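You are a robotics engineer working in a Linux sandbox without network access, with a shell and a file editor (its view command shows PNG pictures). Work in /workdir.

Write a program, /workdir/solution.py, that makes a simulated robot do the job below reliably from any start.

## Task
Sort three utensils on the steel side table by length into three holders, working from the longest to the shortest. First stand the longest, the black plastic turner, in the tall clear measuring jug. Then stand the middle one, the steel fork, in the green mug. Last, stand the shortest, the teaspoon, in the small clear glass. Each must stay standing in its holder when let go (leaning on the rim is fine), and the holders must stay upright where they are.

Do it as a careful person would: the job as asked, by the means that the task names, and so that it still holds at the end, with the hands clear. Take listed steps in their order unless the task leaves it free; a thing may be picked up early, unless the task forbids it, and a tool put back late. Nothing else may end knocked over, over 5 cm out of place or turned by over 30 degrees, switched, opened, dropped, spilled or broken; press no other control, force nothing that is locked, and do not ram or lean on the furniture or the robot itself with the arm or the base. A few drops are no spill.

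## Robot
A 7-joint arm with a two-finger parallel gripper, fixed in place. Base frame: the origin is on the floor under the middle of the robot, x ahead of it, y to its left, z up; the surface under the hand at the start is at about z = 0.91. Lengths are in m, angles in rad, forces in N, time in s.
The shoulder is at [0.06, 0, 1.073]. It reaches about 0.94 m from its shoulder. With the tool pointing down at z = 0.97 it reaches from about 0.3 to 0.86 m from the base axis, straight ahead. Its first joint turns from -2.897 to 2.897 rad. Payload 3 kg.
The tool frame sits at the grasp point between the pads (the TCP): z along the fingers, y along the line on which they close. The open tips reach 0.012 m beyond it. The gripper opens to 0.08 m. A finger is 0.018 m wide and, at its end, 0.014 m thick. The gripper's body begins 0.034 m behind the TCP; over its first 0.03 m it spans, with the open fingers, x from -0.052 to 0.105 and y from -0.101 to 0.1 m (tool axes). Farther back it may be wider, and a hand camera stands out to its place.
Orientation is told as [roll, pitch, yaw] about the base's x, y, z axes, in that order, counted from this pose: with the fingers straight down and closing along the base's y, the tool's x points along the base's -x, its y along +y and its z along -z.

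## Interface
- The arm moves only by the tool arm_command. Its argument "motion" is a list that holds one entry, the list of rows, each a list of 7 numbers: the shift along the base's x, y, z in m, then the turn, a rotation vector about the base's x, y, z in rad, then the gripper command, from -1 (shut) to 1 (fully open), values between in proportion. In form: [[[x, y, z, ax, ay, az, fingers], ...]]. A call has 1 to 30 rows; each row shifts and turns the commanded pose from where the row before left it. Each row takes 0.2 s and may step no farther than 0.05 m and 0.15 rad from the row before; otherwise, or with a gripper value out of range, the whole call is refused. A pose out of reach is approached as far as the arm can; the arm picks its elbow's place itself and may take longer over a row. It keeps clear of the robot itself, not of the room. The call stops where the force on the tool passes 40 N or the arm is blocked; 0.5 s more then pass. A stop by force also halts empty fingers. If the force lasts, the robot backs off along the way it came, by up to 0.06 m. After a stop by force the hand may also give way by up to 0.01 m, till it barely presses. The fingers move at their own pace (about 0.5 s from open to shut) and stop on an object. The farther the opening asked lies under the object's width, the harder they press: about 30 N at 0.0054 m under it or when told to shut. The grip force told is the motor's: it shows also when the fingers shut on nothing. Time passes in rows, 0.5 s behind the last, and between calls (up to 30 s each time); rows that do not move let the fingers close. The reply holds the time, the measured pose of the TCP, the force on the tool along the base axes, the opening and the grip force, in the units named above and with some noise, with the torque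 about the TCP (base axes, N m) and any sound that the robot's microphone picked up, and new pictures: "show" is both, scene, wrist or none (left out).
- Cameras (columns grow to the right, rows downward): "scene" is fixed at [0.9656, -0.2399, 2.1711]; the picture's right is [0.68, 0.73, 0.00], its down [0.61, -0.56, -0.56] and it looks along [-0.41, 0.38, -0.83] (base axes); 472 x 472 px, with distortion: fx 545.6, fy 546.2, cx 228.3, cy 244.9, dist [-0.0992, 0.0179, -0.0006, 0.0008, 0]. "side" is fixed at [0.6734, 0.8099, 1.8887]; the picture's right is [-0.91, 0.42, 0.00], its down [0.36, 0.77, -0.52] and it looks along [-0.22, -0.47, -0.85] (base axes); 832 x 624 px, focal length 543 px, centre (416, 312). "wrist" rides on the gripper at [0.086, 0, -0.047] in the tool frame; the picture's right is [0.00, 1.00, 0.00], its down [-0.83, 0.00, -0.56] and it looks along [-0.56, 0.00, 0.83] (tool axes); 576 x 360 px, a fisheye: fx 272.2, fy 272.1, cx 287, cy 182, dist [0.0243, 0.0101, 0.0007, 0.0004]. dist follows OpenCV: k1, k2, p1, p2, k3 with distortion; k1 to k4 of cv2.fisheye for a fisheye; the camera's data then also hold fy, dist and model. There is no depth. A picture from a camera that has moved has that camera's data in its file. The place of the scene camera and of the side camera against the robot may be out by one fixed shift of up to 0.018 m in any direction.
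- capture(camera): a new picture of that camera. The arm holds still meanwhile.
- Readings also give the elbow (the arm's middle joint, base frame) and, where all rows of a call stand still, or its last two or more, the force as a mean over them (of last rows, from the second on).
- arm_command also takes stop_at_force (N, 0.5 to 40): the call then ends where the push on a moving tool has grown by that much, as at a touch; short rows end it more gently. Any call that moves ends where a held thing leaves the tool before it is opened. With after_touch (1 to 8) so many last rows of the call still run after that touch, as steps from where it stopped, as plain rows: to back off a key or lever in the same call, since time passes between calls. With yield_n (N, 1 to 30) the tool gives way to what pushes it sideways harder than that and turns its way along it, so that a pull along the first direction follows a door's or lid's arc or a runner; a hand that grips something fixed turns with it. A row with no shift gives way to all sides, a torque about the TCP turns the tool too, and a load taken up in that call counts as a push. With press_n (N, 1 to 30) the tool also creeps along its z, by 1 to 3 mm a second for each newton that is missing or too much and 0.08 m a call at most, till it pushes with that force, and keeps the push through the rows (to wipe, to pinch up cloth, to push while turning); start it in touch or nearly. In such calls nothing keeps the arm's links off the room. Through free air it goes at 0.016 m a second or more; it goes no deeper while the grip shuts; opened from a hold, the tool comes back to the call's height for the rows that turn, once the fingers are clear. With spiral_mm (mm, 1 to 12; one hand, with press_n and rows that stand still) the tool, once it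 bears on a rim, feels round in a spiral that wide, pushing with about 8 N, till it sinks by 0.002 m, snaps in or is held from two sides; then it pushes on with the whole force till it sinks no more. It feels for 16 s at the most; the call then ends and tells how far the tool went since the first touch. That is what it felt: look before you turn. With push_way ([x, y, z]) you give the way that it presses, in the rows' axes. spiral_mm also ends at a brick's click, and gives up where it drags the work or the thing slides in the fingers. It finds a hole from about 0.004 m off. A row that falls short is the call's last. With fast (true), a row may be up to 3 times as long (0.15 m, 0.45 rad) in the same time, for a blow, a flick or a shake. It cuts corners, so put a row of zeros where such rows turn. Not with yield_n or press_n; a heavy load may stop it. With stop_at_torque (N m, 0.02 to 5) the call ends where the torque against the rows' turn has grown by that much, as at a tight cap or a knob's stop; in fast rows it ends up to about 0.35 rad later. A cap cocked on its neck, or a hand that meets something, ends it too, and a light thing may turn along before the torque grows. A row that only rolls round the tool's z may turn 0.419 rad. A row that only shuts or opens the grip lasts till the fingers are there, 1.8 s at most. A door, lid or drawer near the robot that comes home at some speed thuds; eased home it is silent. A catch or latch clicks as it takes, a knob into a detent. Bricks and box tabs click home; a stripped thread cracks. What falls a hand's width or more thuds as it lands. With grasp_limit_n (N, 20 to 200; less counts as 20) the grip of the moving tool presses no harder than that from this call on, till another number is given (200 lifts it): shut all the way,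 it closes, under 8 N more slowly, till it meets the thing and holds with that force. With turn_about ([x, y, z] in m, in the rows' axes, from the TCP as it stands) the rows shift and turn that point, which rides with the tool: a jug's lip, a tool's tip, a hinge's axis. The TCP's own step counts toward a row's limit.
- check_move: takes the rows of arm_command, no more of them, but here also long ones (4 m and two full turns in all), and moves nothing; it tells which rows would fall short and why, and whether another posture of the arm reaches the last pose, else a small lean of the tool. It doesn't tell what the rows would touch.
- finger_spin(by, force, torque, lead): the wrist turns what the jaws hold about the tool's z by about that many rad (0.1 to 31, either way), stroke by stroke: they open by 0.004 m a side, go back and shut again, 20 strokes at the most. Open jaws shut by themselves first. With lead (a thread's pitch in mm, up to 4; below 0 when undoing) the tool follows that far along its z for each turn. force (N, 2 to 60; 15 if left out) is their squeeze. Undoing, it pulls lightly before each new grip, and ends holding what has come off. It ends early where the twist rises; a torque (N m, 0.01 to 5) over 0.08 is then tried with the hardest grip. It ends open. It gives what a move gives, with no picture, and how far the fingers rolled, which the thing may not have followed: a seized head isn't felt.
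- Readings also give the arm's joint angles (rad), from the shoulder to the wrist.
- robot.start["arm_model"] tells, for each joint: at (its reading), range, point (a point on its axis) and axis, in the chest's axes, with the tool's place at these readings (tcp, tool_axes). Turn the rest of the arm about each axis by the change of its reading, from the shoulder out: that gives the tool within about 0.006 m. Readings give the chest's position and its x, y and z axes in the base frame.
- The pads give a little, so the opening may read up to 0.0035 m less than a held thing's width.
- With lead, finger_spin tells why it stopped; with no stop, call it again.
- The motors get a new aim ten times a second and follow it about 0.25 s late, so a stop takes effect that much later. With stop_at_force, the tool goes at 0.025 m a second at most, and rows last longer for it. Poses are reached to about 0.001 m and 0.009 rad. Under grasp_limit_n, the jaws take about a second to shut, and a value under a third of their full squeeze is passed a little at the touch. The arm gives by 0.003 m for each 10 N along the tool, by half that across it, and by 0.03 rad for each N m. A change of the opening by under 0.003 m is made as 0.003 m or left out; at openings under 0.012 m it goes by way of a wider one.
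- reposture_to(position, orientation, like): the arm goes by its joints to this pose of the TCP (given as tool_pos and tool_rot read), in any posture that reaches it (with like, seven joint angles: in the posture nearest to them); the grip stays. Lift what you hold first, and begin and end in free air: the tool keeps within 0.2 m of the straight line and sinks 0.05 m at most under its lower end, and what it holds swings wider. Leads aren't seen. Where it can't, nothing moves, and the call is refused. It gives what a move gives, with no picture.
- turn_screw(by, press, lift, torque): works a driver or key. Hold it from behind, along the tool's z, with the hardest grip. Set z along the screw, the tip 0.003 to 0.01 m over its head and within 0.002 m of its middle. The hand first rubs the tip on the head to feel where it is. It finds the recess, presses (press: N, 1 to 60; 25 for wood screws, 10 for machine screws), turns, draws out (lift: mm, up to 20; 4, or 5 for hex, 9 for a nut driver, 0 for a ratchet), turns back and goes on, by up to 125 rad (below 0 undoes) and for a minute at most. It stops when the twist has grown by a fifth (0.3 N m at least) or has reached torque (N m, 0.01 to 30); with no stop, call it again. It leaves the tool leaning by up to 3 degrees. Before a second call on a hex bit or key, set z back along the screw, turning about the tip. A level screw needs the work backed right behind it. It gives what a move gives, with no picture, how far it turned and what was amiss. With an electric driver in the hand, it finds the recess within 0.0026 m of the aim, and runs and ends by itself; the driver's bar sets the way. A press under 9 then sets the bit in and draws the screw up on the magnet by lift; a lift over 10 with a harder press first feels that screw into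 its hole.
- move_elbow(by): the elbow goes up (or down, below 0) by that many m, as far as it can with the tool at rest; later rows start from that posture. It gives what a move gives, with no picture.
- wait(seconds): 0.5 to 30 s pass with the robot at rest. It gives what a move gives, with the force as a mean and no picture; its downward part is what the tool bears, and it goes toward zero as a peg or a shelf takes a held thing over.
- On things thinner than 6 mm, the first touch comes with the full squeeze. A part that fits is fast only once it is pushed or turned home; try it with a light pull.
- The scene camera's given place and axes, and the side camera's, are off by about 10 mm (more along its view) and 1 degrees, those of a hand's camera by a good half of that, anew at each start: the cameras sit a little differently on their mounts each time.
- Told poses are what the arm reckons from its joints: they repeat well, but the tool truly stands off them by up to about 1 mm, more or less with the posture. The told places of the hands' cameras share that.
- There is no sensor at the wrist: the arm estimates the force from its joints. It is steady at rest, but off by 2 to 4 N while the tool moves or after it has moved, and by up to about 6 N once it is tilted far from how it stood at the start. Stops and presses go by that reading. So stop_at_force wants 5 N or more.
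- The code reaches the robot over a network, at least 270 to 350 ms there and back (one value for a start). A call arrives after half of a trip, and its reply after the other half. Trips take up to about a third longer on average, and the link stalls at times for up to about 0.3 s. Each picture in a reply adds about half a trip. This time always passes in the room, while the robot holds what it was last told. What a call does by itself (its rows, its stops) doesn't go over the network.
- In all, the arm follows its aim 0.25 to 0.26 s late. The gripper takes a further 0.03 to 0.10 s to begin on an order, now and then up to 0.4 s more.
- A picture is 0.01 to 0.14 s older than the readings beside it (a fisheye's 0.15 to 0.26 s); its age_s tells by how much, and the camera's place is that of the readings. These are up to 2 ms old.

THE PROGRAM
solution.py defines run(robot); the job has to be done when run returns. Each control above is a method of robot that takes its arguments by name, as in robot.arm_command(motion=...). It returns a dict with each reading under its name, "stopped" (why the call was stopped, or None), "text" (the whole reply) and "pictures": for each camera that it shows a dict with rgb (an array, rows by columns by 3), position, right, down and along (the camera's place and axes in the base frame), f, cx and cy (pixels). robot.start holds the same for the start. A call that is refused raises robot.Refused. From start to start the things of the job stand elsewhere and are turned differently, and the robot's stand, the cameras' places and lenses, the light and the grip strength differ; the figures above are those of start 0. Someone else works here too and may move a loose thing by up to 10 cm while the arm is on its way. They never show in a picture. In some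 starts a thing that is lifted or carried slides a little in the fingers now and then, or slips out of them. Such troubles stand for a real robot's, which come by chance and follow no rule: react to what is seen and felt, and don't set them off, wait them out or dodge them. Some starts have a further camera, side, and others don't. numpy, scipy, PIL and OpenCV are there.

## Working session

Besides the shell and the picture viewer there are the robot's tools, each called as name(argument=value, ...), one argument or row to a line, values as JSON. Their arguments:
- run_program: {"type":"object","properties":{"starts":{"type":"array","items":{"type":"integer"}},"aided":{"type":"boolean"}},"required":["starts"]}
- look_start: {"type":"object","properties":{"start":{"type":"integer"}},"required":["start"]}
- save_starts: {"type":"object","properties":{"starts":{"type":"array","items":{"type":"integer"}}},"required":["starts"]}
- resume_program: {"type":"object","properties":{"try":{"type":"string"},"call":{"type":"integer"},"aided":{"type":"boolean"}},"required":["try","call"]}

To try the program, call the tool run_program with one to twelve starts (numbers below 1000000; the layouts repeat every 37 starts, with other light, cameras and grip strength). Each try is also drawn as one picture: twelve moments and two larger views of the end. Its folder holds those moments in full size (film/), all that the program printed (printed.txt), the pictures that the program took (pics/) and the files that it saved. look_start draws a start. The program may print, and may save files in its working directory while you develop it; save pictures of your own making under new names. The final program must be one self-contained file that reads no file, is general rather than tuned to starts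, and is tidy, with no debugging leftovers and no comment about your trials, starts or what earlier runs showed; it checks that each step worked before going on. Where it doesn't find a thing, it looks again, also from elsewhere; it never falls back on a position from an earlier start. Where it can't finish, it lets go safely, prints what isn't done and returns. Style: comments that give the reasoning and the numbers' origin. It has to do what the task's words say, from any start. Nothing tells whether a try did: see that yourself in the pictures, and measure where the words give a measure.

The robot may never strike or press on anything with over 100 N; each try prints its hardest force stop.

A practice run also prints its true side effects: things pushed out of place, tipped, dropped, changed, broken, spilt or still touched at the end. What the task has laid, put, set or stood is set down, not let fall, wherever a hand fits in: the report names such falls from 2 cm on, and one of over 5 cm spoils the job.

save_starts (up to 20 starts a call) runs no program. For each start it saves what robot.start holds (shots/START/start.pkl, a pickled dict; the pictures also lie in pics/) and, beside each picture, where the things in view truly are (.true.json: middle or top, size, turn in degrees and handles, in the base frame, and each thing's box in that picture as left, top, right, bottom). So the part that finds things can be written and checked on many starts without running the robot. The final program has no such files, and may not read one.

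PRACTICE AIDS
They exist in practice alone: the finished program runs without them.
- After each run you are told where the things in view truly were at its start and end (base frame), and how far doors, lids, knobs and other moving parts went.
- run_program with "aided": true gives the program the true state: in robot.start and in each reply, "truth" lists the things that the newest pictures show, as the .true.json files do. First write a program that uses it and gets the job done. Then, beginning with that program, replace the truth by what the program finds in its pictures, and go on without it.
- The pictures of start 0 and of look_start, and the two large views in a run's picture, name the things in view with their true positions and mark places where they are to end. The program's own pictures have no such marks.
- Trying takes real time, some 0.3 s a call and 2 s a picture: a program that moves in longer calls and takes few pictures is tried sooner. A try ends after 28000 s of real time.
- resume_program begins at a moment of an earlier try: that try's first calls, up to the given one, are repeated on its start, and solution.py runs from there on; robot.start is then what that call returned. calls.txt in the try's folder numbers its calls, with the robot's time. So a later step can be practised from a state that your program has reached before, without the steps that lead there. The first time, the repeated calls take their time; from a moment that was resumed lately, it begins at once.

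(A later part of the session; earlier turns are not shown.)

run_program(
  starts=[236,237,238,239,240,241,242,243,244,245,246,247],
)

```text
start 236: the program ran to its end; ended at 360 s after 171 calls; force stops 0; side effects: none; picture: runs/033_start236/film.png
truly, at the start (base frame, m): black turner middle [0.186, 0.288, 0.932], turned -85.0 degrees; measuring jug middle [0.668, -0.009, 0.982], turned 103.0 degrees; fork middle [0.78, 0.134, 0.921], turned 167.0 degrees; tea mug middle [0.509, 0.396, 0.957], turned 63.0 degrees; teaspoon middle [0.628, 0.554, 0.917], turned 123.0 degrees; small glass middle [0.681, 0.405, 0.95], turned -102.0 degrees
truly, at the end (base frame, m): black turner middle [0.692, -0.036, 1.009], turned -30.0 degrees; measuring jug middle [0.668, -0.01, 0.982], turned 103.0 degrees; fork middle [0.479, 0.393, 0.998], turned -29.0 degrees; tea mug middle [0.509, 0.396, 0.957], turned 63.0 degrees; teaspoon middle [0.678, 0.423, 0.975], turned -78.0 degrees; small glass middle [0.681, 0.405, 0.95], turned -102.0 degrees; kitchen roll middle [0.964, 0.186, 1.025], turned 135.0 degrees
The turner stands in the measuring jug.
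The fork stands in the green mug.
The teaspoon stands in the small glass.

start 237: the program ran to its end; ended at 362 s after 178 calls; force stops 0; side effects: none; picture: runs/033_start237/film.png
truly, at the start (base frame, m): black turner middle [0.435, 0.122, 0.932], turned -129.0 degrees; measuring jug middle [0.466, -0.405, 0.982], turned -142.0 degrees; fork middle [0.759, -0.149, 0.921], turned -93.0 degrees; tea mug middle [0.545, -0.086, 0.957], turned 126.0 degrees; teaspoon middle [0.645, 0.094, 0.917], turned 123.0 degrees; small glass middle [0.881, -0.108, 0.95], turned -167.0 degrees
truly, at the end (base frame, m): black turner middle [0.47, -0.419, 1.009], turned -106.0 degrees; measuring jug middle [0.466, -0.405, 0.982], turned -142.0 degrees; fork middle [0.533, -0.087, 0.998], turned -34.0 degrees; tea mug middle [0.545, -0.086, 0.957], turned 125.0 degrees; teaspoon middle [0.893, -0.121, 0.975], turned 134.0 degrees; small glass middle [0.881, -0.108, 0.95], turned -167.0 degrees; kitchen roll middle [0.85, -0.539, 1.025], turned 90.0 degrees
The turner stands in the measuring jug.
The fork stands in the green mug.
The teaspoon stands in the small glass.

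start 238: the program ran to its end; ended at 764 s after 345 calls; force stops 0; side effects: pad dish was pushed out of place; picture: runs/033_start238/film.png
truly, at the start (base frame, m): black turner middle [0.116, 0.358, 0.932], turned -85.0 degrees; measuring jug middle [0.603, 0.075, 0.982], turned -60.0 degrees; fork middle [0.622, 0.361, 0.921], turned 129.0 degrees; tea mug middle [0.365, 0.301, 0.957], turned 174.0 degrees; teaspoon middle [0.464, 0.396, 0.917], turned -10.0 degrees; small glass middle [0.192, 0.535, 0.95], turned -55.0 degrees
truly, at the end (base frame, m): black turner middle [0.063, 0.643, 0.98], turned -148.0 degrees; measuring jug middle [0.603, 0.075, 0.982], turned -60.0 degrees; fork middle [0.622, 0.361, 0.921], turned 129.0 degrees; tea mug middle [0.365, 0.301, 0.957], turned 174.0 degrees; teaspoon middle [0.464, 0.396, 0.917], turned -10.0 degrees; small glass middle [0.201, 0.547, 0.95], turned -48.0 degrees; cured ham slice middle [-0.098, 0.53, 0.958], its own corners [[-0.072, 0.532, 0.951], [-0.105, 0.553, 0.951], [-0.113, 0.535, 0.973], [-0.089, 0.522, 0.971]], 37% lying open; cured ham slice middle [-0.102, 0.557, 0.96], its own corners [[-0.07, 0.545, 0.966], [-0.114, 0.581, 0.968], [-0.134, 0.545, 0.957], [-0.107, 0.536, 0.975]], 53% lying open; cured ham slice middle [-0.134, 0.564, 0.957], its own corners [[-0.112, 0.576, 0.955], [-0.133, 0.581, 0.972], [-0.146, 0.538, 0.964], [-0.125, 0.547, 0.951]], 30% lying open; cured ham slice middle [-0.103, 0.56, 0.95], its own corners [[-0.044, 0.548, 0.95], [-0.123, 0.622, 0.95], [-0.159, 0.562, 0.95], [-0.095, 0.501, 0.95]], 100% lying open; cured ham slice middle [-0.084, 0.59, 0.956], its own corners [[-0.048, 0.576, 0.953], [-0.085, 0.611, 0.965], [-0.116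, 0.592, 0.953], [-0.084, 0.582, 0.968]], 36% lying open; cured ham slice middle [-0.018, 0.565, 0.952], its own corners [[0.002, 0.603, 0.954], [-0.059, 0.55, 0.951], [-0.038, 0.522, 0.954], [0.023, 0.582, 0.953]], 61% lying open; ham slice middle [-0.062, 0.611, 0.96], its own corners [[-0.043, 0.611, 0.972], [-0.068, 0.635, 0.963], [-0.083, 0.592, 0.964], [-0.05, 0.596, 0.967]], 40% lying open; ham slice middle [-0.059, 0.631, 0.958], its own corners [[-0.045, 0.613, 0.976], [-0.066, 0.632, 0.971], [-0.087, 0.621, 0.954], [-0.041, 0.612, 0.957]], 33% lying open; ham slice middle [-0.033, 0.626, 0.95], its own corners [[0.027, 0.608, 0.95], [-0.039, 0.683, 0.95], [-0.09, 0.648, 0.95], [-0.028, 0.568, 0.95]], 100% lying open; drain shelf middle [-0.033, 0.625, 0.931], turned 133.0 degrees
Trouble: the turner is not where it was.
Trouble: the turner is nowhere to be seen.
Trouble: the turner is nowhere to be seen.
Trouble: the small glass is not where it was.
Trouble: the turner is nowhere to be seen.
Trouble: the turner is not where it was.
Trouble: no grip reaches the turner.
Trouble: the turner is nowhere to be seen.
Trouble: no grip reaches the turner.
Trouble: no grip reaches the turner.
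Trouble: no grip reaches the turner.
Trouble: no grip reaches the turner.
Trouble: no grip reaches the turner.
Trouble: no grip reaches the turner.
Trouble: no grip reaches the turner.
Trouble: no grip reaches the turner.
Not done: the turner was not seen standing in the measuring jug.
Not done: the fork was not seen standing in the green mug.
Not done: the teaspoon was not seen standing in the small glass.

start 239: the program ran to its end; ended at 401 s after 189 calls; force stops 0; side effects: none; picture: runs/033_start239/film.png
truly, at the start (base frame, m): black turner middle [0.186, 0.288, 0.932], turned -85.0 degrees; measuring jug middle [0.654, -0.155, 0.982], turned -109.0 degrees; fork middle [0.763, 0.159, 0.921], turned -132.0 degrees; tea mug middle [0.435, 0.07, 0.957], turned 100.0 degrees; teaspoon middle [0.662, 0.369, 0.917], turned -130.0 degrees; small glass middle [0.452, 0.487, 0.95], turned -162.0 degrees
truly, at the end (base frame, m): black turner middle [0.675, -0.158, 1.009], turned -46.0 degrees; measuring jug middle [0.654, -0.155, 0.982], turned -109.0 degrees; fork middle [0.412, 0.054, 0.998], turned -1.0 degrees; tea mug middle [0.436, 0.07, 0.957], turned 100.0 degrees; teaspoon middle [0.434, 0.491, 0.975], turned -12.0 degrees; small glass middle [0.452, 0.487, 0.95], turned -162.0 degrees; greasing pad middle [0.368, 0.721, 0.942], turned 135.0 degrees
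Trouble: the fork is not where it was.
The turner stands in the measuring jug.
The fork stands in the green mug.
The teaspoon stands in the small glass.

start 240: the program ran to its end; ended at 387 s after 183 calls; force stops 0; side effects: none; picture: runs/033_start240/film.png
truly, at the start (base frame, m): black turner middle [0.186, 0.358, 0.932], turned -85.0 degrees; measuring jug middle [0.642, -0.027, 0.982], turned 20.0 degrees; fork middle [0.542, 0.235, 0.921], turned 30.0 degrees; tea mug middle [0.437, 0.41, 0.957], turned 87.0 degrees; teaspoon middle [0.45, 0.762, 0.917], turned 41.0 degrees; small glass middle [0.721, 0.534, 0.95], turned -57.0 degrees
truly, at the end (base frame, m): black turner middle [0.645, -0.049, 1.009], turned -42.0 degrees; measuring jug middle [0.642, -0.027, 0.982], turned 20.0 degrees; fork middle [0.429, 0.418, 0.998], turned -73.0 degrees; tea mug middle [0.437, 0.41, 0.957], turned 87.0 degrees; teaspoon middle [0.72, 0.552, 0.976], turned -91.0 degrees; small glass middle [0.721, 0.534, 0.95], turned -57.0 degrees; kitchen roll middle [0.999, 0.292, 1.025], turned 135.0 degrees
truly, parts that move: pail handle turns from 0 (shut) to 190 (open) degrees: -0 at the start, -0 to -0 on the way, -0 at the end
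The turner stands in the measuring jug.
The fork stands in the green mug.
The teaspoon stands in the small glass.

start 241: the program ran to its end; ended at 416 s after 208 calls; force stops 0; side effects: none; picture: runs/033_start241/film.png
truly, at the start (base frame, m): black turner middle [0.186, 0.358, 0.932], turned -85.0 degrees; measuring jug middle [0.689, -0.088, 0.982], turned 172.0 degrees; fork middle [0.674, 0.292, 0.921], turned 175.0 degrees; tea mug middle [0.468, 0.282, 0.957], turned -122.0 degrees; teaspoon middle [0.325, 0.623, 0.917], turned 87.0 degrees; small glass middle [0.558, 0.578, 0.95], turned 137.0 degrees; white dish middle [0.172, 0.407, 0.921], turned 135.0 degrees; cured ham slice middle [0.052, 0.567, 0.953], its own corners [[0.07, 0.608, 0.953], [0.01, 0.55, 0.951], [0.033, 0.523, 0.957], [0.095, 0.583, 0.955]], 64% lying open
truly, at the end (base frame, m): black turner middle [0.717, -0.111, 1.009], turned -57.0 degrees; measuring jug middle [0.69, -0.088, 0.982], turned 172.0 degrees; fork middle [0.455, 0.285, 0.998], turned 27.0 degrees; tea mug middle [0.469, 0.282, 0.957], turned -122.0 degrees; teaspoon middle [0.552, 0.595, 0.975], turned -70.0 degrees; small glass middle [0.558, 0.578, 0.95], turned 137.0 degrees; greasing pad middle [0.368, 0.792, 0.942], turned 135.0 degrees
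Trouble: the utensil slipped out of the fingers.
Trouble: the utensil slipped out of the fingers.
The turner stands in the measuring jug.
The fork stands in the green mug.
The teaspoon stands in the small glass.

start 242: the program ran to its end; ended at 391 s after 199 calls; force stops 0; side effects: none; picture: runs/033_start242/film.png
truly, at the start (base frame, m): black turner middle [0.222, 0.323, 0.932], turned -85.0 degrees; measuring jug middle [0.717, 0.046, 0.982], turned 170.0 degrees; fork middle [0.789, 0.403, 0.921], turned 28.0 degrees; tea mug middle [0.394, 0.139, 0.957], turned -21.0 degrees; teaspoon middle [0.615, 0.276, 0.917], turned 147.0 degrees; small glass middle [0.484, 0.445, 0.95], turned 64.0 degrees; white dish middle [0.207, 0.372, 0.921], turned 135.0 degrees
truly, at the end (base frame, m): black turner middle [0.749, 0.06, 1.009], turned 45.0 degrees; measuring jug middle [0.718, 0.046, 0.982], turned 170.0 degrees; fork middle [0.391, 0.207, 0.998], turned 29.0 degrees; tea mug middle [0.431, 0.212, 0.957], turned -23.0 degrees; teaspoon middle [0.469, 0.456, 0.975], turned -34.0 degrees; small glass middle [0.484, 0.445, 0.95], turned 64.0 degrees; greasing pad middle [0.403, 0.757, 0.942], turned 135.0 degrees; white dish middle [0.207, 0.372, 0.921], turned 135.0 degrees
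Trouble: the green mug is not where it was.
The turner stands in the measuring jug.
The fork stands in the green mug.
The teaspoon stands in the small glass.

start 243: the program ran to its end; ended at 344 s after 163 calls; force stops 0; side effects: none; picture: runs/033_start243/film.png
truly, at the start (base frame, m): black turner middle [0.151, 0.394, 0.932], turned -85.0 degrees; measuring jug middle [0.464, 0.003, 0.982], turned 122.0 degrees; fork middle [0.609, 0.203, 0.921], turned 173.0 degrees; tea mug middle [0.419, 0.301, 0.957], turned -26.0 degrees; teaspoon middle [0.419, 0.499, 0.917], turned 63.0 degrees; small glass middle [0.573, 0.457, 0.95], turned 63.0 degrees
truly, at the end (base frame, m): black turner middle [0.488, 0.008, 1.009], turned 45.0 degrees; measuring jug middle [0.464, 0.003, 0.982], turned 122.0 degrees; fork middle [0.377, 0.3, 0.998], turned 14.0 degrees; tea mug middle [0.419, 0.3, 0.957], turned -26.0 degrees; teaspoon middle [0.572, 0.475, 0.975], turned -88.0 degrees; small glass middle [0.573, 0.457, 0.95], turned 63.0 degrees
The turner stands in the measuring jug.
The fork stands in the green mug.
The teaspoon stands in the small glass.

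start 244: the program ran to its end; ended at 313 s after 156 calls; force stops 0; side effects: none; picture: runs/033_start244/film.png
truly, at the start (base frame, m): black turner middle [0.222, 0.394, 0.932], turned -85.0 degrees; measuring jug middle [0.595, 0.013, 0.982], turned 73.0 degrees; fork middle [0.494, 0.314, 0.921], turned 110.0 degrees; tea mug middle [0.709, 0.226, 0.957], turned 34.0 degrees; teaspoon middle [0.361, 0.67, 0.917], turned -62.0 degrees; small glass middle [0.551, 0.668, 0.95], turned -49.0 degrees
truly, at the end (base frame, m): black turner middle [0.614, -0.025, 1.015], turned -46.0 degrees; measuring jug middle [0.595, 0.013, 0.982], turned 73.0 degrees; fork middle [0.717, 0.204, 0.998], turned 151.0 degrees; tea mug middle [0.708, 0.226, 0.957], turned 34.0 degrees; teaspoon middle [0.547, 0.686, 0.975], turned -75.0 degrees; small glass middle [0.551, 0.668, 0.95], turned -49.0 degrees; greasing pad middle [0.403, 0.827, 0.942], turned 135.0 degrees
The turner stands in the measuring jug.
The fork stands in the green mug.
The teaspoon stands in the small glass.

start 245: the program ran to its end; ended at 364 s after 182 calls; force stops 0; side effects: none; picture: runs/033_start245/film.png
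truly, at the start (base frame, m): black turner middle [0.186, 0.288, 0.932], turned -85.0 degrees; measuring jug middle [0.559, -0.022, 0.982], turned 149.0 degrees; fork middle [0.75, 0.266, 0.921], turned 64.0 degrees; tea mug middle [0.461, 0.197, 0.957], turned 64.0 degrees; teaspoon middle [0.448, 0.417, 0.917], turned -84.0 degrees; small glass middle [0.52, 0.511, 0.95], turned 147.0 degrees; cured ham slice middle [0.052, 0.497, 0.953], its own corners [[0.07, 0.537, 0.953], [0.01, 0.479, 0.951], [0.033, 0.453, 0.957], [0.095, 0.512, 0.955]], 64% lying open; cured ham slice middle [-0.027, 0.46, 0.958], its own corners [[-0.002, 0.462, 0.951], [-0.035, 0.483, 0.951], [-0.042, 0.465, 0.973], [-0.018, 0.452, 0.972]], 38% lying open; white dish middle [0.172, 0.337, 0.921], turned 135.0 degrees; cured ham slice middle [-0.032, 0.487, 0.96], its own corners [[0.0, 0.475, 0.966], [-0.044, 0.511, 0.968], [-0.064, 0.475, 0.958], [-0.037, 0.466, 0.975]], 54% lying open; ham slice middle [0.009, 0.542, 0.961], its own corners [[0.026, 0.544, 0.976], [0.002, 0.568, 0.964], [-0.014, 0.523, 0.966], [0.021, 0.526, 0.969]], 46% lying open; cured ham slice middle [-0.013, 0.52, 0.956], its own corners [[0.023, 0.506, 0.954], [-0.015, 0.542, 0.966], [-0.046, 0.522, 0.953], [-0.015, 0.512, 0.968]], 37% lying open; cured ham slice middle [-0.033, 0.49, 0.95], its own corners [[0.027, 0.478, 0.95], [-0.053, 0.552, 0.95], [-0.089, 0.492, 0.95], [-0.024, 0.431, 0.95]], 100% lying open; ham slice middle [0.012, 0.563, 0.959], its own corners [[0.025, 0.55, 0.981], [0.003, 0.567, 0.974], [-0.017, 0.551, 0.954], [0.032, 0.538, 0.957]], 35% lying open; ham slice middle [0.037, 0.556, 0.95], its own corners [[0.097, 0.539, 0.95], [0.031, 0.614, 0.95], [-0.02, 0.578, 0.95], [0.042, 0.498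, 0.95]], 100% lying open; cured ham slice middle [-0.064, 0.494, 0.957], its own corners [[-0.042, 0.506, 0.955], [-0.063, 0.512, 0.972], [-0.076, 0.468, 0.964], [-0.054, 0.477, 0.951]], 31% lying open
truly, at the end (base frame, m): black turner middle [0.578, -0.052, 1.009], turned -74.0 degrees; measuring jug middle [0.559, -0.022, 0.982], turned 149.0 degrees; fork middle [0.454, 0.207, 0.998], turned -94.0 degrees; tea mug middle [0.46, 0.197, 0.957], turned 64.0 degrees; teaspoon middle [0.519, 0.529, 0.975], turned -89.0 degrees; small glass middle [0.52, 0.511, 0.95], turned 147.0 degrees; greasing pad middle [0.368, 0.721, 0.942], turned 135.0 degrees
The turner stands in the measuring jug.
The fork stands in the green mug.
The teaspoon stands in the small glass.

start 246: the program ran to its end; ended at 398 s after 193 calls; force stops 0; side effects: none; picture: runs/033_start246/film.png
truly, at the start (base frame, m): black turner middle [0.186, 0.429, 0.932], turned -85.0 degrees; measuring jug middle [0.502, 0.164, 0.982], turned -139.0 degrees; fork middle [0.696, 0.284, 0.921], turned -59.0 degrees; tea mug middle [0.449, 0.344, 0.957], turned -26.0 degrees; teaspoon middle [0.564, 0.499, 0.917], turned 178.0 degrees; small glass middle [0.238, 0.653, 0.95], turned -83.0 degrees
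truly, at the end (base frame, m): black turner middle [0.537, 0.167, 1.009], turned -15.0 degrees; measuring jug middle [0.503, 0.164, 0.982], turned -139.0 degrees; fork middle [0.501, 0.377, 0.998], turned -14.0 degrees; tea mug middle [0.542, 0.362, 0.957], turned -27.0 degrees; teaspoon middle [0.22, 0.655, 0.975], turned -5.0 degrees; small glass middle [0.238, 0.653, 0.95], turned -83.0 degrees; ham slice middle [0.079, 0.73, 0.958], its own corners [[0.12, 0.707, 0.952], [0.046, 0.764, 0.95], [0.043, 0.759, 0.953], [0.128, 0.703, 0.955]], 28% lying open; ham slice middle [0.114, 0.776, 0.956], its own corners [[0.149, 0.761, 0.956], [0.084, 0.808, 0.954], [0.067, 0.784, 0.958], [0.126, 0.736, 0.953]], 30% lying open; ham slice middle [0.107, 0.761, 0.95], its own corners [[0.164, 0.757, 0.95], [0.1, 0.819, 0.95], [0.047, 0.785, 0.95], [0.116, 0.704, 0.95]], 100% lying open; cured ham slice middle [0.052, 0.638, 0.953], its own corners [[0.07, 0.678, 0.953], [0.01, 0.621, 0.951], [0.033, 0.594, 0.957], [0.095, 0.654, 0.955]], 64% lying open; ham slice middle [0.037, 0.698, 0.95], its own corners [[0.097, 0.681, 0.95], [0.031, 0.755, 0.95], [-0.02, 0.719, 0.95], [0.042, 0.639, 0.95]], 100% lying open; drain shelf middle [0.037, 0.697, 0.931], turned 133.0 degrees; ham slice middle [0.009, 0.683, 0.961], its own corners [[0.026, 0.686, 0.976], [0.002, 0.709, 0.964], [-0.014, 0.664, 0.966], [0.021, 0.667, 0.969]], 46% lying open; ham slice middle [0.012, 0.704, 0.959], its own corners [[0.025, 0.691, 0.981], [0.003, 0.708, 0.974], [-0.017, 0.692, 0.954], [0.032, 0.68, 0.957]], 35% lying open; white dish middle [0.172, 0.478, 0.921], turned 135.0 degrees; ham pan middle [0.037, 0.697, 0.943], turned 133.0 degrees
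Trouble: the green mug is not where it was.
The turner stands in the measuring jug.
The fork stands in the green mug.
The teaspoon stands in the small glass.

start 247: the program ran to its end; ended at 359 s after 176 calls; force stops 0; side effects: none; picture: runs/033_start247/film.png
truly, at the start (base frame, m): black turner middle [0.186, 0.358, 0.932], turned -85.0 degrees; measuring jug middle [0.866, 0.134, 0.982], turned 3.0 degrees; fork middle [0.518, 0.548, 0.921], turned -116.0 degrees; tea mug middle [0.481, 0.266, 0.957], turned -149.0 degrees; teaspoon middle [0.682, 0.459, 0.917], turned -117.0 degrees; small glass middle [0.39, 0.415, 0.95], turned 146.0 degrees; white dish middle [0.172, 0.407, 0.921], turned 135.0 degrees; cured ham slice middle [0.052, 0.567, 0.953], its own corners [[0.07, 0.608, 0.953], [0.01, 0.55, 0.951], [0.033, 0.523, 0.957], [0.095, 0.583, 0.955]], 64% lying open; cured ham slice middle [-0.027, 0.53, 0.958], its own corners [[-0.002, 0.533, 0.951], [-0.035, 0.554, 0.951], [-0.042, 0.536, 0.973], [-0.018, 0.523, 0.972]], 38% lying open; cured ham slice middle [-0.032, 0.558, 0.96], its own corners [[0.0, 0.546, 0.966], [-0.044, 0.582, 0.968], [-0.064, 0.546, 0.958], [-0.037, 0.537, 0.975]], 54% lying open; ham slice middle [0.009, 0.612, 0.961], its own corners [[0.026, 0.615, 0.976], [0.002, 0.639, 0.964], [-0.014, 0.594, 0.966], [0.021, 0.596, 0.969]], 46% lying open
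truly, at the end (base frame, m): black turner middle [0.872, 0.121, 1.009], turned -30.0 degrees; measuring jug middle [0.865, 0.134, 0.982], turned 3.0 degrees; fork middle [0.471, 0.283, 0.998], turned -15.0 degrees; tea mug middle [0.481, 0.266, 0.957], turned -149.0 degrees; teaspoon middle [0.377, 0.402, 0.975], turned 46.0 degrees; small glass middle [0.39, 0.415, 0.95], turned 146.0 degrees; white dish middle [0.172, 0.407, 0.921], turned 135.0 degrees
The turner stands in the measuring jug.
The fork stands in the green mug.
The teaspoon stands in the small glass.
```

View /workdir/runs/033_start238/film.png

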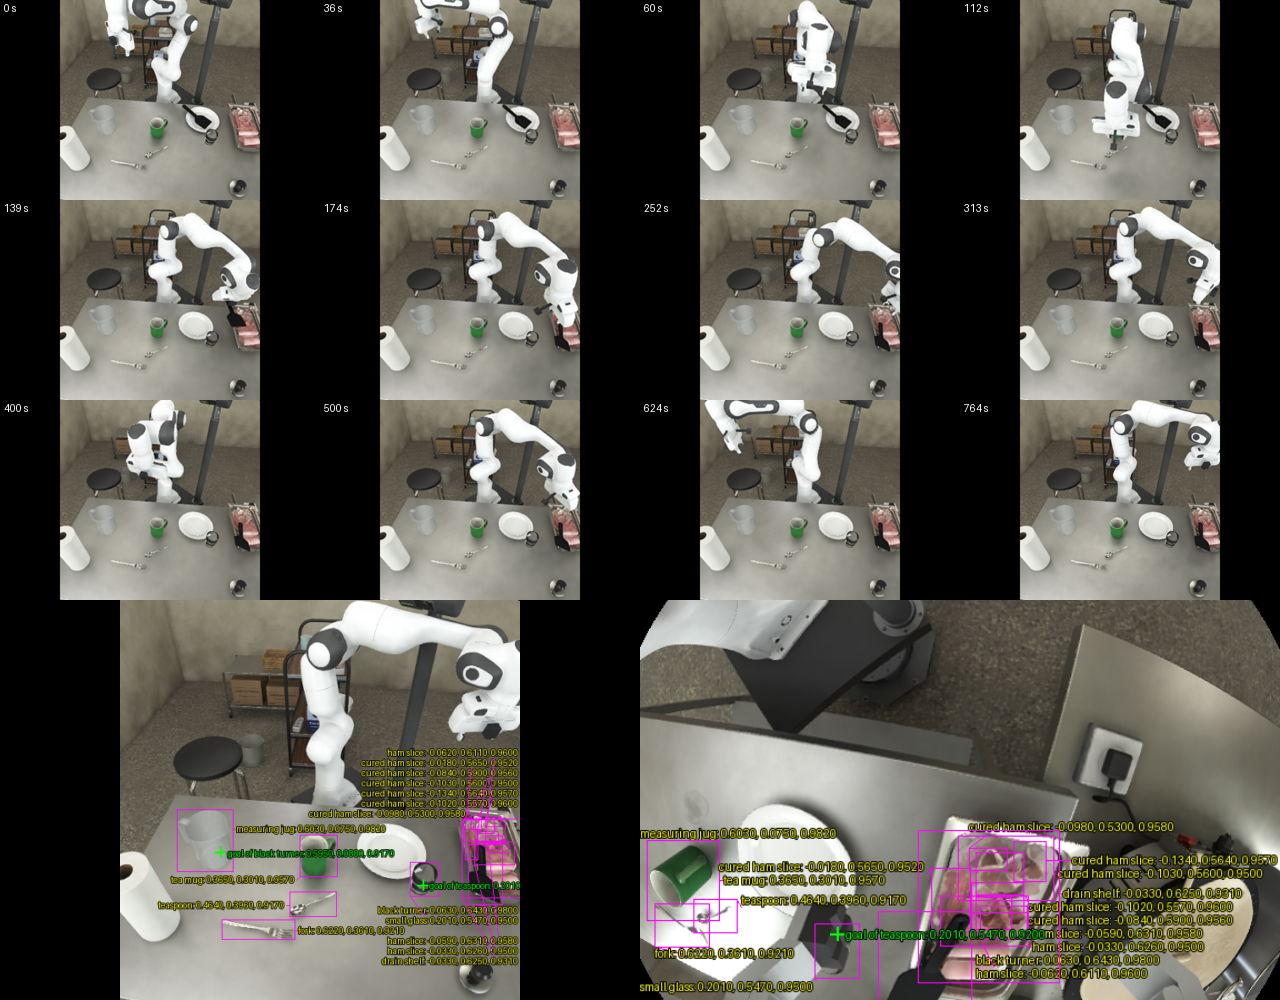

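```bash
cd /workdir; cat runs/033_start238/calls.txt | awk '{printf "%s:%s:%s  ", $1,$2,substr($4,1,3)} END{print ""}' | fold -w 200 | head -14; ls runs/033_start238/pics/*.png | xargs -n1 basename | sed 's/_wrist.png//' | tr '\n' ' ' | fold -w 200; echo; sed -n 1283,1495p solution.py
```

```text
1:1.9:rep  2:3.9:rep  3:5.7:rep  4:6.1:cap  5:8.2:rep  6:9.6:rep  7:10.0:cap  8:12.2:rep  9:13.8:rep  10:14.1:cap  11:16.5:rep  12:18.0:rep  13:18.4:cap  14:20.6:rep  15:22.1:rep  16:22.4:cap  17:36.4
:rep  18:37.9:rep  19:40.1:rep  20:42.0:rep  21:43.9:rep  22:45.2:rep  23:45.6:cap  24:48.0:rep  25:50.0:rep  26:51.8:rep  27:53.0:rep  28:53.4:cap  29:55.8:rep  30:57.8:rep  31:59.6:rep  32:60.8:rep 
 33:61.1:cap  34:78.5:rep  35:78.9:cap  36:90.3:rep  37:91.9:rep  38:93.1:rep  39:93.4:cap  40:103.4:rep  41:103.8:cap  42:111.7:arm  43:114.1:rep  44:116.2:rep  45:118.2:rep  46:120.2:rep  47:121.8:r
ep  48:122.2:cap  49:124.5:arm  50:124.9:cap  51:128.4:arm  52:129.9:arm  53:131.6:arm  54:134.8:rep  55:136.1:rep  56:137.4:rep  57:138.7:rep  58:140.0:rep  59:141.3:rep  60:142.5:rep  61:143.7:rep  
62:146.2:arm  63:147.6:arm  64:149.1:arm  65:150.4:arm  66:152.6:arm  67:154.9:rep  68:156.9:rep  69:158.9:rep  70:160.2:rep  71:160.5:cap  72:163.2:arm  73:164.5:rep  74:164.8:cap  75:166.7:arm  76:1
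68.9:rep  77:170.5:rep  78:170.8:cap  79:173.7:rep  80:174.1:cap  81:177.5:rep  82:177.9:cap  83:183.2:rep  84:183.5:cap  85:187.9:rep  86:189.6:rep  87:189.9:cap  88:192.3:rep  89:194.2:rep  90:194.6
:cap  91:197.2:rep  92:199.0:rep  93:199.4:cap  94:202.0:rep  95:203.7:rep  96:204.1:cap  97:212.4:rep  98:214.0:rep  99:215.7:rep  100:217.3:rep  101:219.7:rep  102:221.1:rep  103:222.5:rep  104:222.
9:cap  105:236.1:rep  106:237.6:rep  107:239.4:rep  108:239.8:cap  109:251.7:rep  110:252.9:rep  111:253.3:cap  112:257.1:arm  113:259.2:rep  114:259.5:cap  115:262.1:rep  116:262.5:cap  117:265.1:rep
  118:265.4:cap  119:271.4:rep  120:272.8:rep  121:273.2:cap  122:276.6:rep  123:278.6:rep  124:280.6:rep  125:282.2:rep  126:282.6:cap  127:285.3:rep  128:287.2:rep  129:287.6:cap  130:290.2:rep  131
:291.9:rep  132:292.3:cap  133:295.0:rep  134:296.9:rep  135:297.2:cap  136:303.7:rep  137:305.4:rep  138:307.3:rep  139:309.2:rep  140:311.1:rep  141:312.8:rep  142:314.4:rep  143:314.8:cap  144:326.
0:rep  145:326.4:cap  146:340.1:rep  147:341.5:rep  148:341.9:cap  149:346.7:arm  150:349.3:rep  151:350.5:rep  152:350.9:cap  153:353.6:rep  154:354.0:cap  155:358.2:rep  156:359.3:rep  157:359.6:cap
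  158:365.7:rep  159:366.2:cap  160:370.8:rep  161:372.5:rep  162:372.9:cap  163:376.3:rep  164:378.0:rep  165:378.4:cap  166:381.2:rep  167:382.9:rep  168:383.3:cap  169:386.7:rep  170:388.5:rep  171
:388.8:cap  172:395.8:rep  173:397.5:rep  174:400.1:rep  175:401.5:rep  176:403.1:rep  177:404.7:rep  178:406.2:rep  179:406.6:cap  180:408.1:arm  181:410.4:rep  182:411.5:rep  183:411.9:cap  184:414.
9:rep  185:416.5:rep  186:416.9:cap  187:419.6:rep  188:420.0:cap  189:423.2:rep  190:423.6:cap  191:426.4:rep  192:426.8:cap  193:430.2:rep  194:430.6:cap  195:435.3:rep  196:435.7:cap  197:440.6:rep
000_scene.png 000_side.png 000 005 008 012 016 019 028 034 041 044 049 052 061 064 089 093 097 100 102 105 108 112 115 118 127 132 136 139 141 144 147 153 156 159 163 172 174 178 182 184 188 190 193 1
97 200 203 212 216 219 221 224 226 228 230 233 237 240 243 251 254 257 262 265 268 271 277 283 286 288 293 295 297 300 305 308 311 314 324 326 328 332 334 336 339 341 343 346 348 350 354 356 358 361 3
63 365 368 370 372 376 378 380 383 385 387 
class Job:
    def __init__(self, robot):
        self.body = Body(robot)
        self.eyes = Eyes(self.body)
        self.places = self.eyes.places
        self.in_hand, self.held = None, None  # a utensil, and its pose in the tool's frame
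        self.dangling = False                 # whether it may have swung down from that pose
        self.lost, self.done = set(), set()   # things to be looked for; utensils seen standing
        self.overview = []                    # the survey's pictures
        self.laid = []                        # utensils, once for each time that they were laid aside
        self.misses = []                      # grips that came to nothing, in the utensil's frame

    def obstacles(self, but=None):
        if not self.overview:
            return [(0, 0, 2, TABLE + 0.27)]  # till the table is surveyed, keep over its tallest thing
        # A holder that has left its place may be up to 0.1 m from it.
        return [(x, y, radius + 0.1 * (shape in self.lost and shape not in PAIRS), *rest)
                for shape, place in self.places.items() if shape not in (but, self.in_hand)
                for x, y, radius, *rest in shape.blocks(place)]

    def risk(self, points):
        """About 1 where a load that slips would land on another thing or near the table's edge."""
        over = gaps(points * [1, 1, 0], self.obstacles())
        return np.clip(1 - over / 0.05, 0, 1) + np.clip((0.14 - self.eyes.top.inland(points)) / 0.06, 0, 3)

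    def plans(self, moves, costs, but=None, opening=0.03, load=NO_LOAD, most=60):
        return plan_moves(self.body.arm, self.body.joints, moves, costs, self.obstacles(but), opening, load, most)

    def arrive(self, plan):
        self.body.travel(plan.tools[-1], plan.joints[-1], self.obstacles(), self.risk)

    def hold(self, shape=None, held=None, dangling=False):
        self.in_hand, self.held, self.dangling = shape, held, dangling
        self.body.load, self.body.load_width = NO_LOAD, 0
        if shape:
            self.body.load, self.body.load_width = (shape.swept if dangling else shape.balls)(held), self.body.width

    def flat_width(self):
        """The held utensil's width, edge to edge, at the fingers."""
        return 2 * np.interp(self.in_hand.gripped(self.held)[0], *self.in_hand.halves)

    def on_edge(self):
        """Whether the held utensil has rolled, so that the fingers have it by its faces."""
        return self.body.width < 0.6 * self.flat_width()

    # -------------------------------- looking

    def look(self, holders=PAIRS.values()):
        """A picture.  Every one is checked for a holder that has been moved, lest the arm run into it."""
        if self.in_hand:
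            self.places[self.in_hand] = self.body.tool @ self.held
        view = self.eyes.look()
        for holder in holders:
            if self.overview and holder not in self.lost and self.eyes.gone(holder, view):
                self.lost.add(holder)
                raise Trouble(f"the {holder.name} is not where it was")
        return view

    def look_at(self, target, distances, slopes, headings=ALL_ROUND, then=None):
        """Pictures of a place, one from the handiest of these viewpoints or none if none is in reach.

        Slopes count down from level and headings from the way out from the robot, in degrees.
        `then` is the tool's pose that is wanted next.
        """
        # A held utensil hides the picture's middle, so the place is then put beside it.
        distance, slope, turn, side = combinations(distances, slopes, headings, (-22, 22) if self.in_hand else (0,))
        # The camera looks along x with its picture upside down, and 10 degrees past the place,
        # which centres that in the part of the picture that the fingers leave free.
        cameras = (pose(target) @ about("z", bearing(target - self.body.arm.shoulder) + turn * DEG)
                   @ about("y", slope * DEG) @ pose(distance[:, None] * [-1, 0, 0])
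                   @ about("y", -10 * DEG) @ about("z", side * DEG) @ pose(turn=np.full(3, 2 * np.pi / 27 ** 0.5)))
        tools = cameras @ np.linalg.inv(self.eyes.mount)
        costs = 2 * norm(tools[:, :3, 3] - self.body.tool[:3, 3])
        if self.in_hand:
            costs += self.risk((tools @ self.held)[:, :3, 3])
        if then is not None:
            costs += 0.5 * norm(turn_between(tools, then))
        for plan in self.plans(tools[:, None], costs, opening=self.body.opening, load=self.body.load, most=30)[:8]:
            with contextlib.suppress(NoWay):
                self.arrive(plan)
                return [self.look()]
        return []

    def sweep(self, bearings, radius=0.5):
        """Pictures of all that lies in front of the robot, beginning at the end nearest to the hand."""
        foot = self.body.arm.shoulder * [1, 1, 0] + TABLE * UP
        ways = sorted(np.multiply(bearings, DEG), reverse=bearing(self.body.tool[:3, 3] - foot) > 0)
        return [view for way in ways
                for view in self.look_at(foot + radius * heading(way), [0.5], [70, 78], [-15, 0, 15])]

    def look_across(self):
        """Pictures of the holders and the dish from three more sides: they tell the mount's error from their places."""
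        middle = np.mean([self.places[shape][:3, 3] for shape in (DISH, *PAIRS.values()) if shape in self.places], 0)
        left = np.cross(UP, unit((middle - self.body.arm.shoulder) * [1, 1, 0]))
        return [view for turn, shift in ((-75, 0.1), (75, -0.1), (180, 0))
                for view in self.look_at(middle + shift * left, [0.38], [68, 80, 92], [turn - 15, turn, turn + 15])]

    def survey(self):
        """Maps the table.  A second sweep, farther out and between the first one's stops, follows at need."""
        views, bulky = [self.eyes.first], (MUG, DISH, JUG, GLASS, ROLL, TRAY, PAD)
        for bearings, radius in (((-70, -35, 0, 35, 70), 0.5), ((-55, -18, 18, 55, 90), 0.62)):
            views += self.sweep(bearings, radius)
            self.eyes.anchor(views)
            for shape in bulky:
                if shape not in self.places:
                    place, share = self.eyes.search(shape, views, self.eyes.reach)
                    if share > 2 * CHANCE:
                        self.places[shape] = place
            if len(self.places) == len(bulky):
                break
        for holder in PAIRS.values():
            if holder not in self.places:
                raise Trouble(f"the {holder.name} is nowhere to be seen")
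        views += self.look_across()
        self.eyes.calibrate(views, 0.005, 0.001, 0)
        for holder in PAIRS.values():
            self.eyes.turn_handle(holder, views)
        self.eyes.find_top(views)
        self.overview, self.lost = views, set(PAIRS)

    def find(self, shape):
        """Looks for a thing on the table, and takes a match only once a close look has borne it out.

        It begins with the survey's pictures, or with new ones round the thing's last place; after
        two misses it sweeps over the whole table again.
        """
        everywhere = self.eyes.top.corners
        last, views, corners = self.places.get(shape), list(self.overview), everywhere
        if last is not None:
            views, corners = [], around(last, 0.25)
            for headings in ((-30, -15, 0, 15, 30), (-90, -60, 60, 90)):
                views += self.look_at(last[:3, 3] * [1, 1, 0] + TABLE * UP, [0.32, 0.4], [55, 68, 80, 92], headings)
        for attempt in range(5):
            if attempt == 2 or not views:
                views, corners = views + self.sweep((-35, 0, 35, 70), 0.6), everywhere
            place, _ = self.eyes.search(shape, views, corners, count=8 * (attempt + 1))
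            # Steel that is as grey as the table shows better from nearer by.
            distances = [0.17, 0.21] if attempt and shape in STEEL else [0.25, 0.3]
            views += (self.look_at(place[:3, 3], distances, [50, 65, 80], ALL_ROUND[attempt % 2::2])
                      or self.look_at(place[:3, 3], [0.25, 0.3], [30, 40]))  # for the far end of the reach
            # The close look corrects a thing that was taken end for end, or face down.
            self.places[shape], _ = self.eyes.search(shape, views, around(place))
            if self.eyes.confirm(shape, views[-1]):
                self.eyes.turn_handle(shape, views)
                if last is None and shape in STEEL:
                    self.eyes.tell_apart()
                return
            self.places.pop(shape)
            self.places.update({} if last is None else {shape: last})
        raise Trouble(f"the {shape.name} is nowhere to be seen")

    def seen_standing(self, shape):
        """Looks at the utensil's holder from two sides, and from two more if they do not show it there."""
        holder = PAIRS[shape]
        rim = self.places[holder][:3, 3] + holder.top * UP
        views, headings = [], ALL_ROUND
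        for _ in range(4):
            views += self.look_at(rim, [0.19, 0.26], [35, 50, 65], headings)
            if len(views) > 1 and self.eyes.stands(shape, views):
                return True
            taken = bearing(rim - (self.body.tool @ self.eyes.mount)[:3, 3]) - bearing(rim - self.body.arm.shoulder)
            headings = headings[np.cos(headings * DEG - taken) < np.cos(40 * DEG)]
        return False

    def seek(self, shape):
        """Finds out where a thing has ended up: a utensil may be in its holder or on the table."""
        if (shape in PAIRS and shape in self.places
                and norm((self.places[shape] - self.places[PAIRS[shape]])[:2, 3]) < 0.15 and self.seen_standing(shape)):
            self.done.add(shape)
        else:
            self.find(shape)
        self.lost.discard(shape)
        # What stood in a holder that was moved has to be seen in it again.
        for utensil in [utensil for utensil in self.done if PAIRS[utensil] is shape]:
            shift = (self.places[shape] - self.places[utensil])[:3, 3] * [1, 1, 0]
            self.places[utensil] = pose(shift) @ self.places[utensil]
            self.done.remove(utensil)
            self.lost.add(utensil)

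    # -------------------------------- picking up and laying down

    def plan_grips(self, shape, lying, *choices, extra=lambda *options: 0, most=60):
        *options, drawn_back = combinations(*choices, (0, 1))
        tools, openings, costs = grips(shape, lying, *options)
        for miss in self.misses:
            tried = lying @ miss
            costs += (norm(tools[:, :3, 3] - tried[:3, 3]) < 0.005) & (norm(turn_between(tools, tried)) < 0.15)
        plans = self.plans(lifts(tools, drawn_back), costs + extra(*options), shape, np.median(openings), most=most)
        return [(plan, openings[plan.index]) for plan in plans]

    def direct_grips(self, shape, lying):
        """The best grip from which the utensil can be stood, or None."""
        for plan, opening in self.plan_grips(shape, lying, shape.holds, DIRECT_TILTS,
                                             extra=lambda *options: direct_cost(shape, *options))[:8]:
            if self.plan_stand(shape, np.linalg.inv(plan.tools[0]) @ lying):
                return plan, opening
        return None

    def plan_pick(self, shape):
        lying = self.places[shape]
        direct = self.direct_grips(shape, lying)
        # Each time that it has been laid aside, a poorer direct grip will do, lest that go on for ever.
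        if direct and direct[0].cost < 3.5 + 0.5 * self.laid.count(shape):
            return direct

        def detour(along, tilt, *_):
            # Laying it aside counts as much as a grip with hardly any room.
            return 3 + 0.005 * np.abs(tilt) + 10 * np.abs(along - shape.holds[0])

        options = [direct] if direct else []
        for *angles, rises, most, enough in FETCHES:
            options += self.plan_grips(shape, lying, shape.holds + shape.fetches, *map(either_way, angles),
                                       (0, 1), rises, extra=detour, most=most)[:1]
```

```bash
cd /workdir; ls dev | tr '\n' ' '; echo; cat dev/mku.sh dev/final.sh; echo; cat dev/cur.py; echo; cat dev/tl.py | head -50; cat runs/033_start238/pics/005_wrist.json
```

```text
a.png a10.png a5.png aided_eyes.py audit.py b.png cal35.npy cal35.py cal_006_start0.pkl cal_006_start1.pkl cal_006_start12.pkl cal_006_start15.pkl cal_006_start18.pkl cal_006_start3.pkl cal_006_start5.pkl cal_006_start8.pkl cal_009_start10.pkl cal_009_start14.pkl cal_009_start15.pkl cal_009_start18.pkl cal_009_start2.pkl cal_009_start4.pkl cal_009_start5.pkl cal_009_start7.pkl common.py cur.py dbg.sh debug.txt dims.py drop.py e1.py e2.py e3.py ed.py ends.png ends.py f0.txt f1.txt fake.py final.sh final_022.py final_031.py fitturner.py geo.py hand hres0.pkl hres1.pkl inhand.py kin0.py lay.py mk.sh mka.sh mkhand.py mksv.py mku.sh o0.log o0.txt o1.log o1.txt o2.txt qs.py r13_006_start0.pkl r13_009_start2.pkl replay.py res223.py runs.txt s204.png s223.png sc0.png sc12.png sc24.png sc36.png si.png skew.py sn.py snap.py snap_011_start0.pkl snap_011_start7.pkl snap_012_start11.pkl snap_012_start13.pkl snap_012_start15.pkl snap_012_start16.pkl snap_012_start2.pkl snap_012_start4.pkl snap_012_start5.pkl snap_012_start9.pkl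 snap_014_start0.pkl snap_014_start11.pkl snap_014_start15.pkl snap_014_start22.pkl snap_015_start15.pkl st.py st223.pkl sv sv1.log sv2.log swing.py t1.py t10.py t11.py t12.py t13.py t14.py t15.py t16.py t17.py t18.py t19.py t2.py t20.py t21.py t22.py t23.py t24.py t25.py t26.py t27.py t28.py t29.py t3.py t30.py t31.py t4.py t40.py t41.py t42.py t43.py t44.py t45.py t46.py t47.py t48.py t49.py t5.py t50.py t51.py t6.py t60.py t61.py t62.py t7.py t8.py t9.py t_reach.py tab0.pkl tab1.pkl tl.py tp0.pkl tp1.pkl vis.py wr.png wr.py wrap.py xarm.py xlib.py 
#!/bin/sh
cd /workdir/dev; S=../src; ./mk.sh $S/p0_head.py $S/p1_shapes.py $S/p2_arm.py $S/p3_body.py $S/p4_view.py $S/p5_eyes.py $S/p6_job.py wrap.py
#!/bin/sh
cd /workdir/src; cat p0_head.py p1_shapes.py p2_arm.py p3_body.py p4_view.py p5_eyes.py p6_job.py | grep -v -e 'debug(' -e "self.rgb = " > /workdir/solution.py

import sys,pickle,glob,time,numpy as np
from geo import loadlog
from common import lab,tile,save
src=''.join(open(f'/workdir/src/{n}.py').read() for n in 'p0_head p1_shapes p2_arm p3_body p4_view p5_eyes p6_job'.split())
debug=lambda *a:0
exec(src)
np.set_printoptions(suppress=True,precision=3,linewidth=160)
SH={x.name:x for x in (JUG,MUG,GLASS,DISH,PAD,ROLL,TRAY,TURNER,FORK,SPOON)}
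TRUE={'black turner':TURNER,'fork':FORK,'teaspoon':SPOON,'measuring jug':JUG,'tea mug':MUG,'small glass':GLASS}
def truth(L,upto):
    T={}
    for n,k,o in L[:upto+1]:
        for t in o.get('truth') or []:
            if t['name'] in TRUE: T[TRUE[t['name']]]=t
    return T
class End(BaseException): pass
class Replay:
    class Refused(Exception): pass
    def __init__(s,run): s.L=loadlog(run); s.start=s.L[0][2]; s.i=0
    def __getattr__(s,n):
        def f(**k):
            if s.i+1>=len(s.L): raise End('log ends')
            m,kk,o=s.L[s.i+1]
            if m!=n: raise End(f'parts at {s.i+1}')
            s.i+=1; return o
        return f
def crop(v,sh,place,size=200,gamma=.8,dots=True,r=None):
    m,n,l=v.trace(sh,place[None]); m=m[0]; c=complex((m.real.min()+m.real.max())/2,(m.imag.min()+m.imag.max())/2); r=r or max(np.ptp(m.real),np.ptp(m.imag))*.75+5
    k=size/(2*r); M=np.array([[k,0,size/2-k*c.real],[0,k,size/2-k*c.imag]])
    im=cv2.warpAffine(np.uint8(255*(v.rgb/255)**gamma*(.6+.4*v.free[...,None])),M,(size,size),flags=cv2.INTER_CUBIC)
    if dots:
        for p,ll in zip(m[::4],l[0][::4]):
            q=(p-c)*k+size/2*(1+1j)
            if abs(q)<1e4: cv2.circle(im,(int(q.real*16),int(q.imag*16)),14,(255,0,0) if ll>0 else (0,0,255),-1,cv2.LINE_AA,4)
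    return im
def surveys(pat='*'):
    for f in sorted(glob.glob(f'sv/{pat}.pkl')):
        d=pickle.load(open(f,'rb')); E=Eyes.__new__(Eyes); E.places={SH[k]:p for k,p in d['places'].items()}; E.correction=d['corr']; E.spurned=[]
        yield f[3:-4].replace('_start','.'),E,[View(p,t,w,d['corr']) for p,t,w in d['views']],{SH[k]:t for k,t in d['truth'].items()},d
def true_pose(sh,t,V):
    return max((fit(sh,pose((*t['centre'][:2],0))@about('z',(t['yaw']+a)*DEG)@sh.rests[0],on_table(sh,.003),V) for a in (0,180)),key=lambda p:merit(sh,p,V))
def merit(sh,p,V): s,l=likeness(sh,p,V); return (s-CHANCE)*l**.25

import sys
from geo import *
L=loadlog(sys.argv[1]); a,b=int(sys.argv[2]),int(sys.argv[3]); names=sys.argv[4:] ; last={}
for i,(n,k,o) in enumerate(L):
    s=''
    for t in o.get('truth') or []:
        if any(x in t['name'] for x in names):
            v=(t['centre'],t['yaw'],t['tilt'])
            if last.get(t['name'])!=v: s+=f" {t['name']} {v}"
            last[t['name']]=v
    if a<=i<=b and (s or n!='capture'): print(i,n[:5],o.get('clock',''),o.get('tool_pos',''),o.get('grip_width',''),o.get('finger_force',''),(o.get('stopped') or '')[:70],s, o['text'][o['text'].find('sound'):][:60] if 'sound' in o['text'] else '')
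{"position": [0.1724, 0.3091, 1.3797], "right": [-0.9394, 0.3427, 0.0012], "down": [0.2971, 0.8126, 0.5013], "along": [0.1708, 0.4713, -0.8653], "f": 272.2, "cx": 287.0, "cy": 182.0, "fy": 272.1, "dist": [0.0243, 0.0101, 0.0007, 0.0004], "model": "fisheye", "age_s": 0.231}
```

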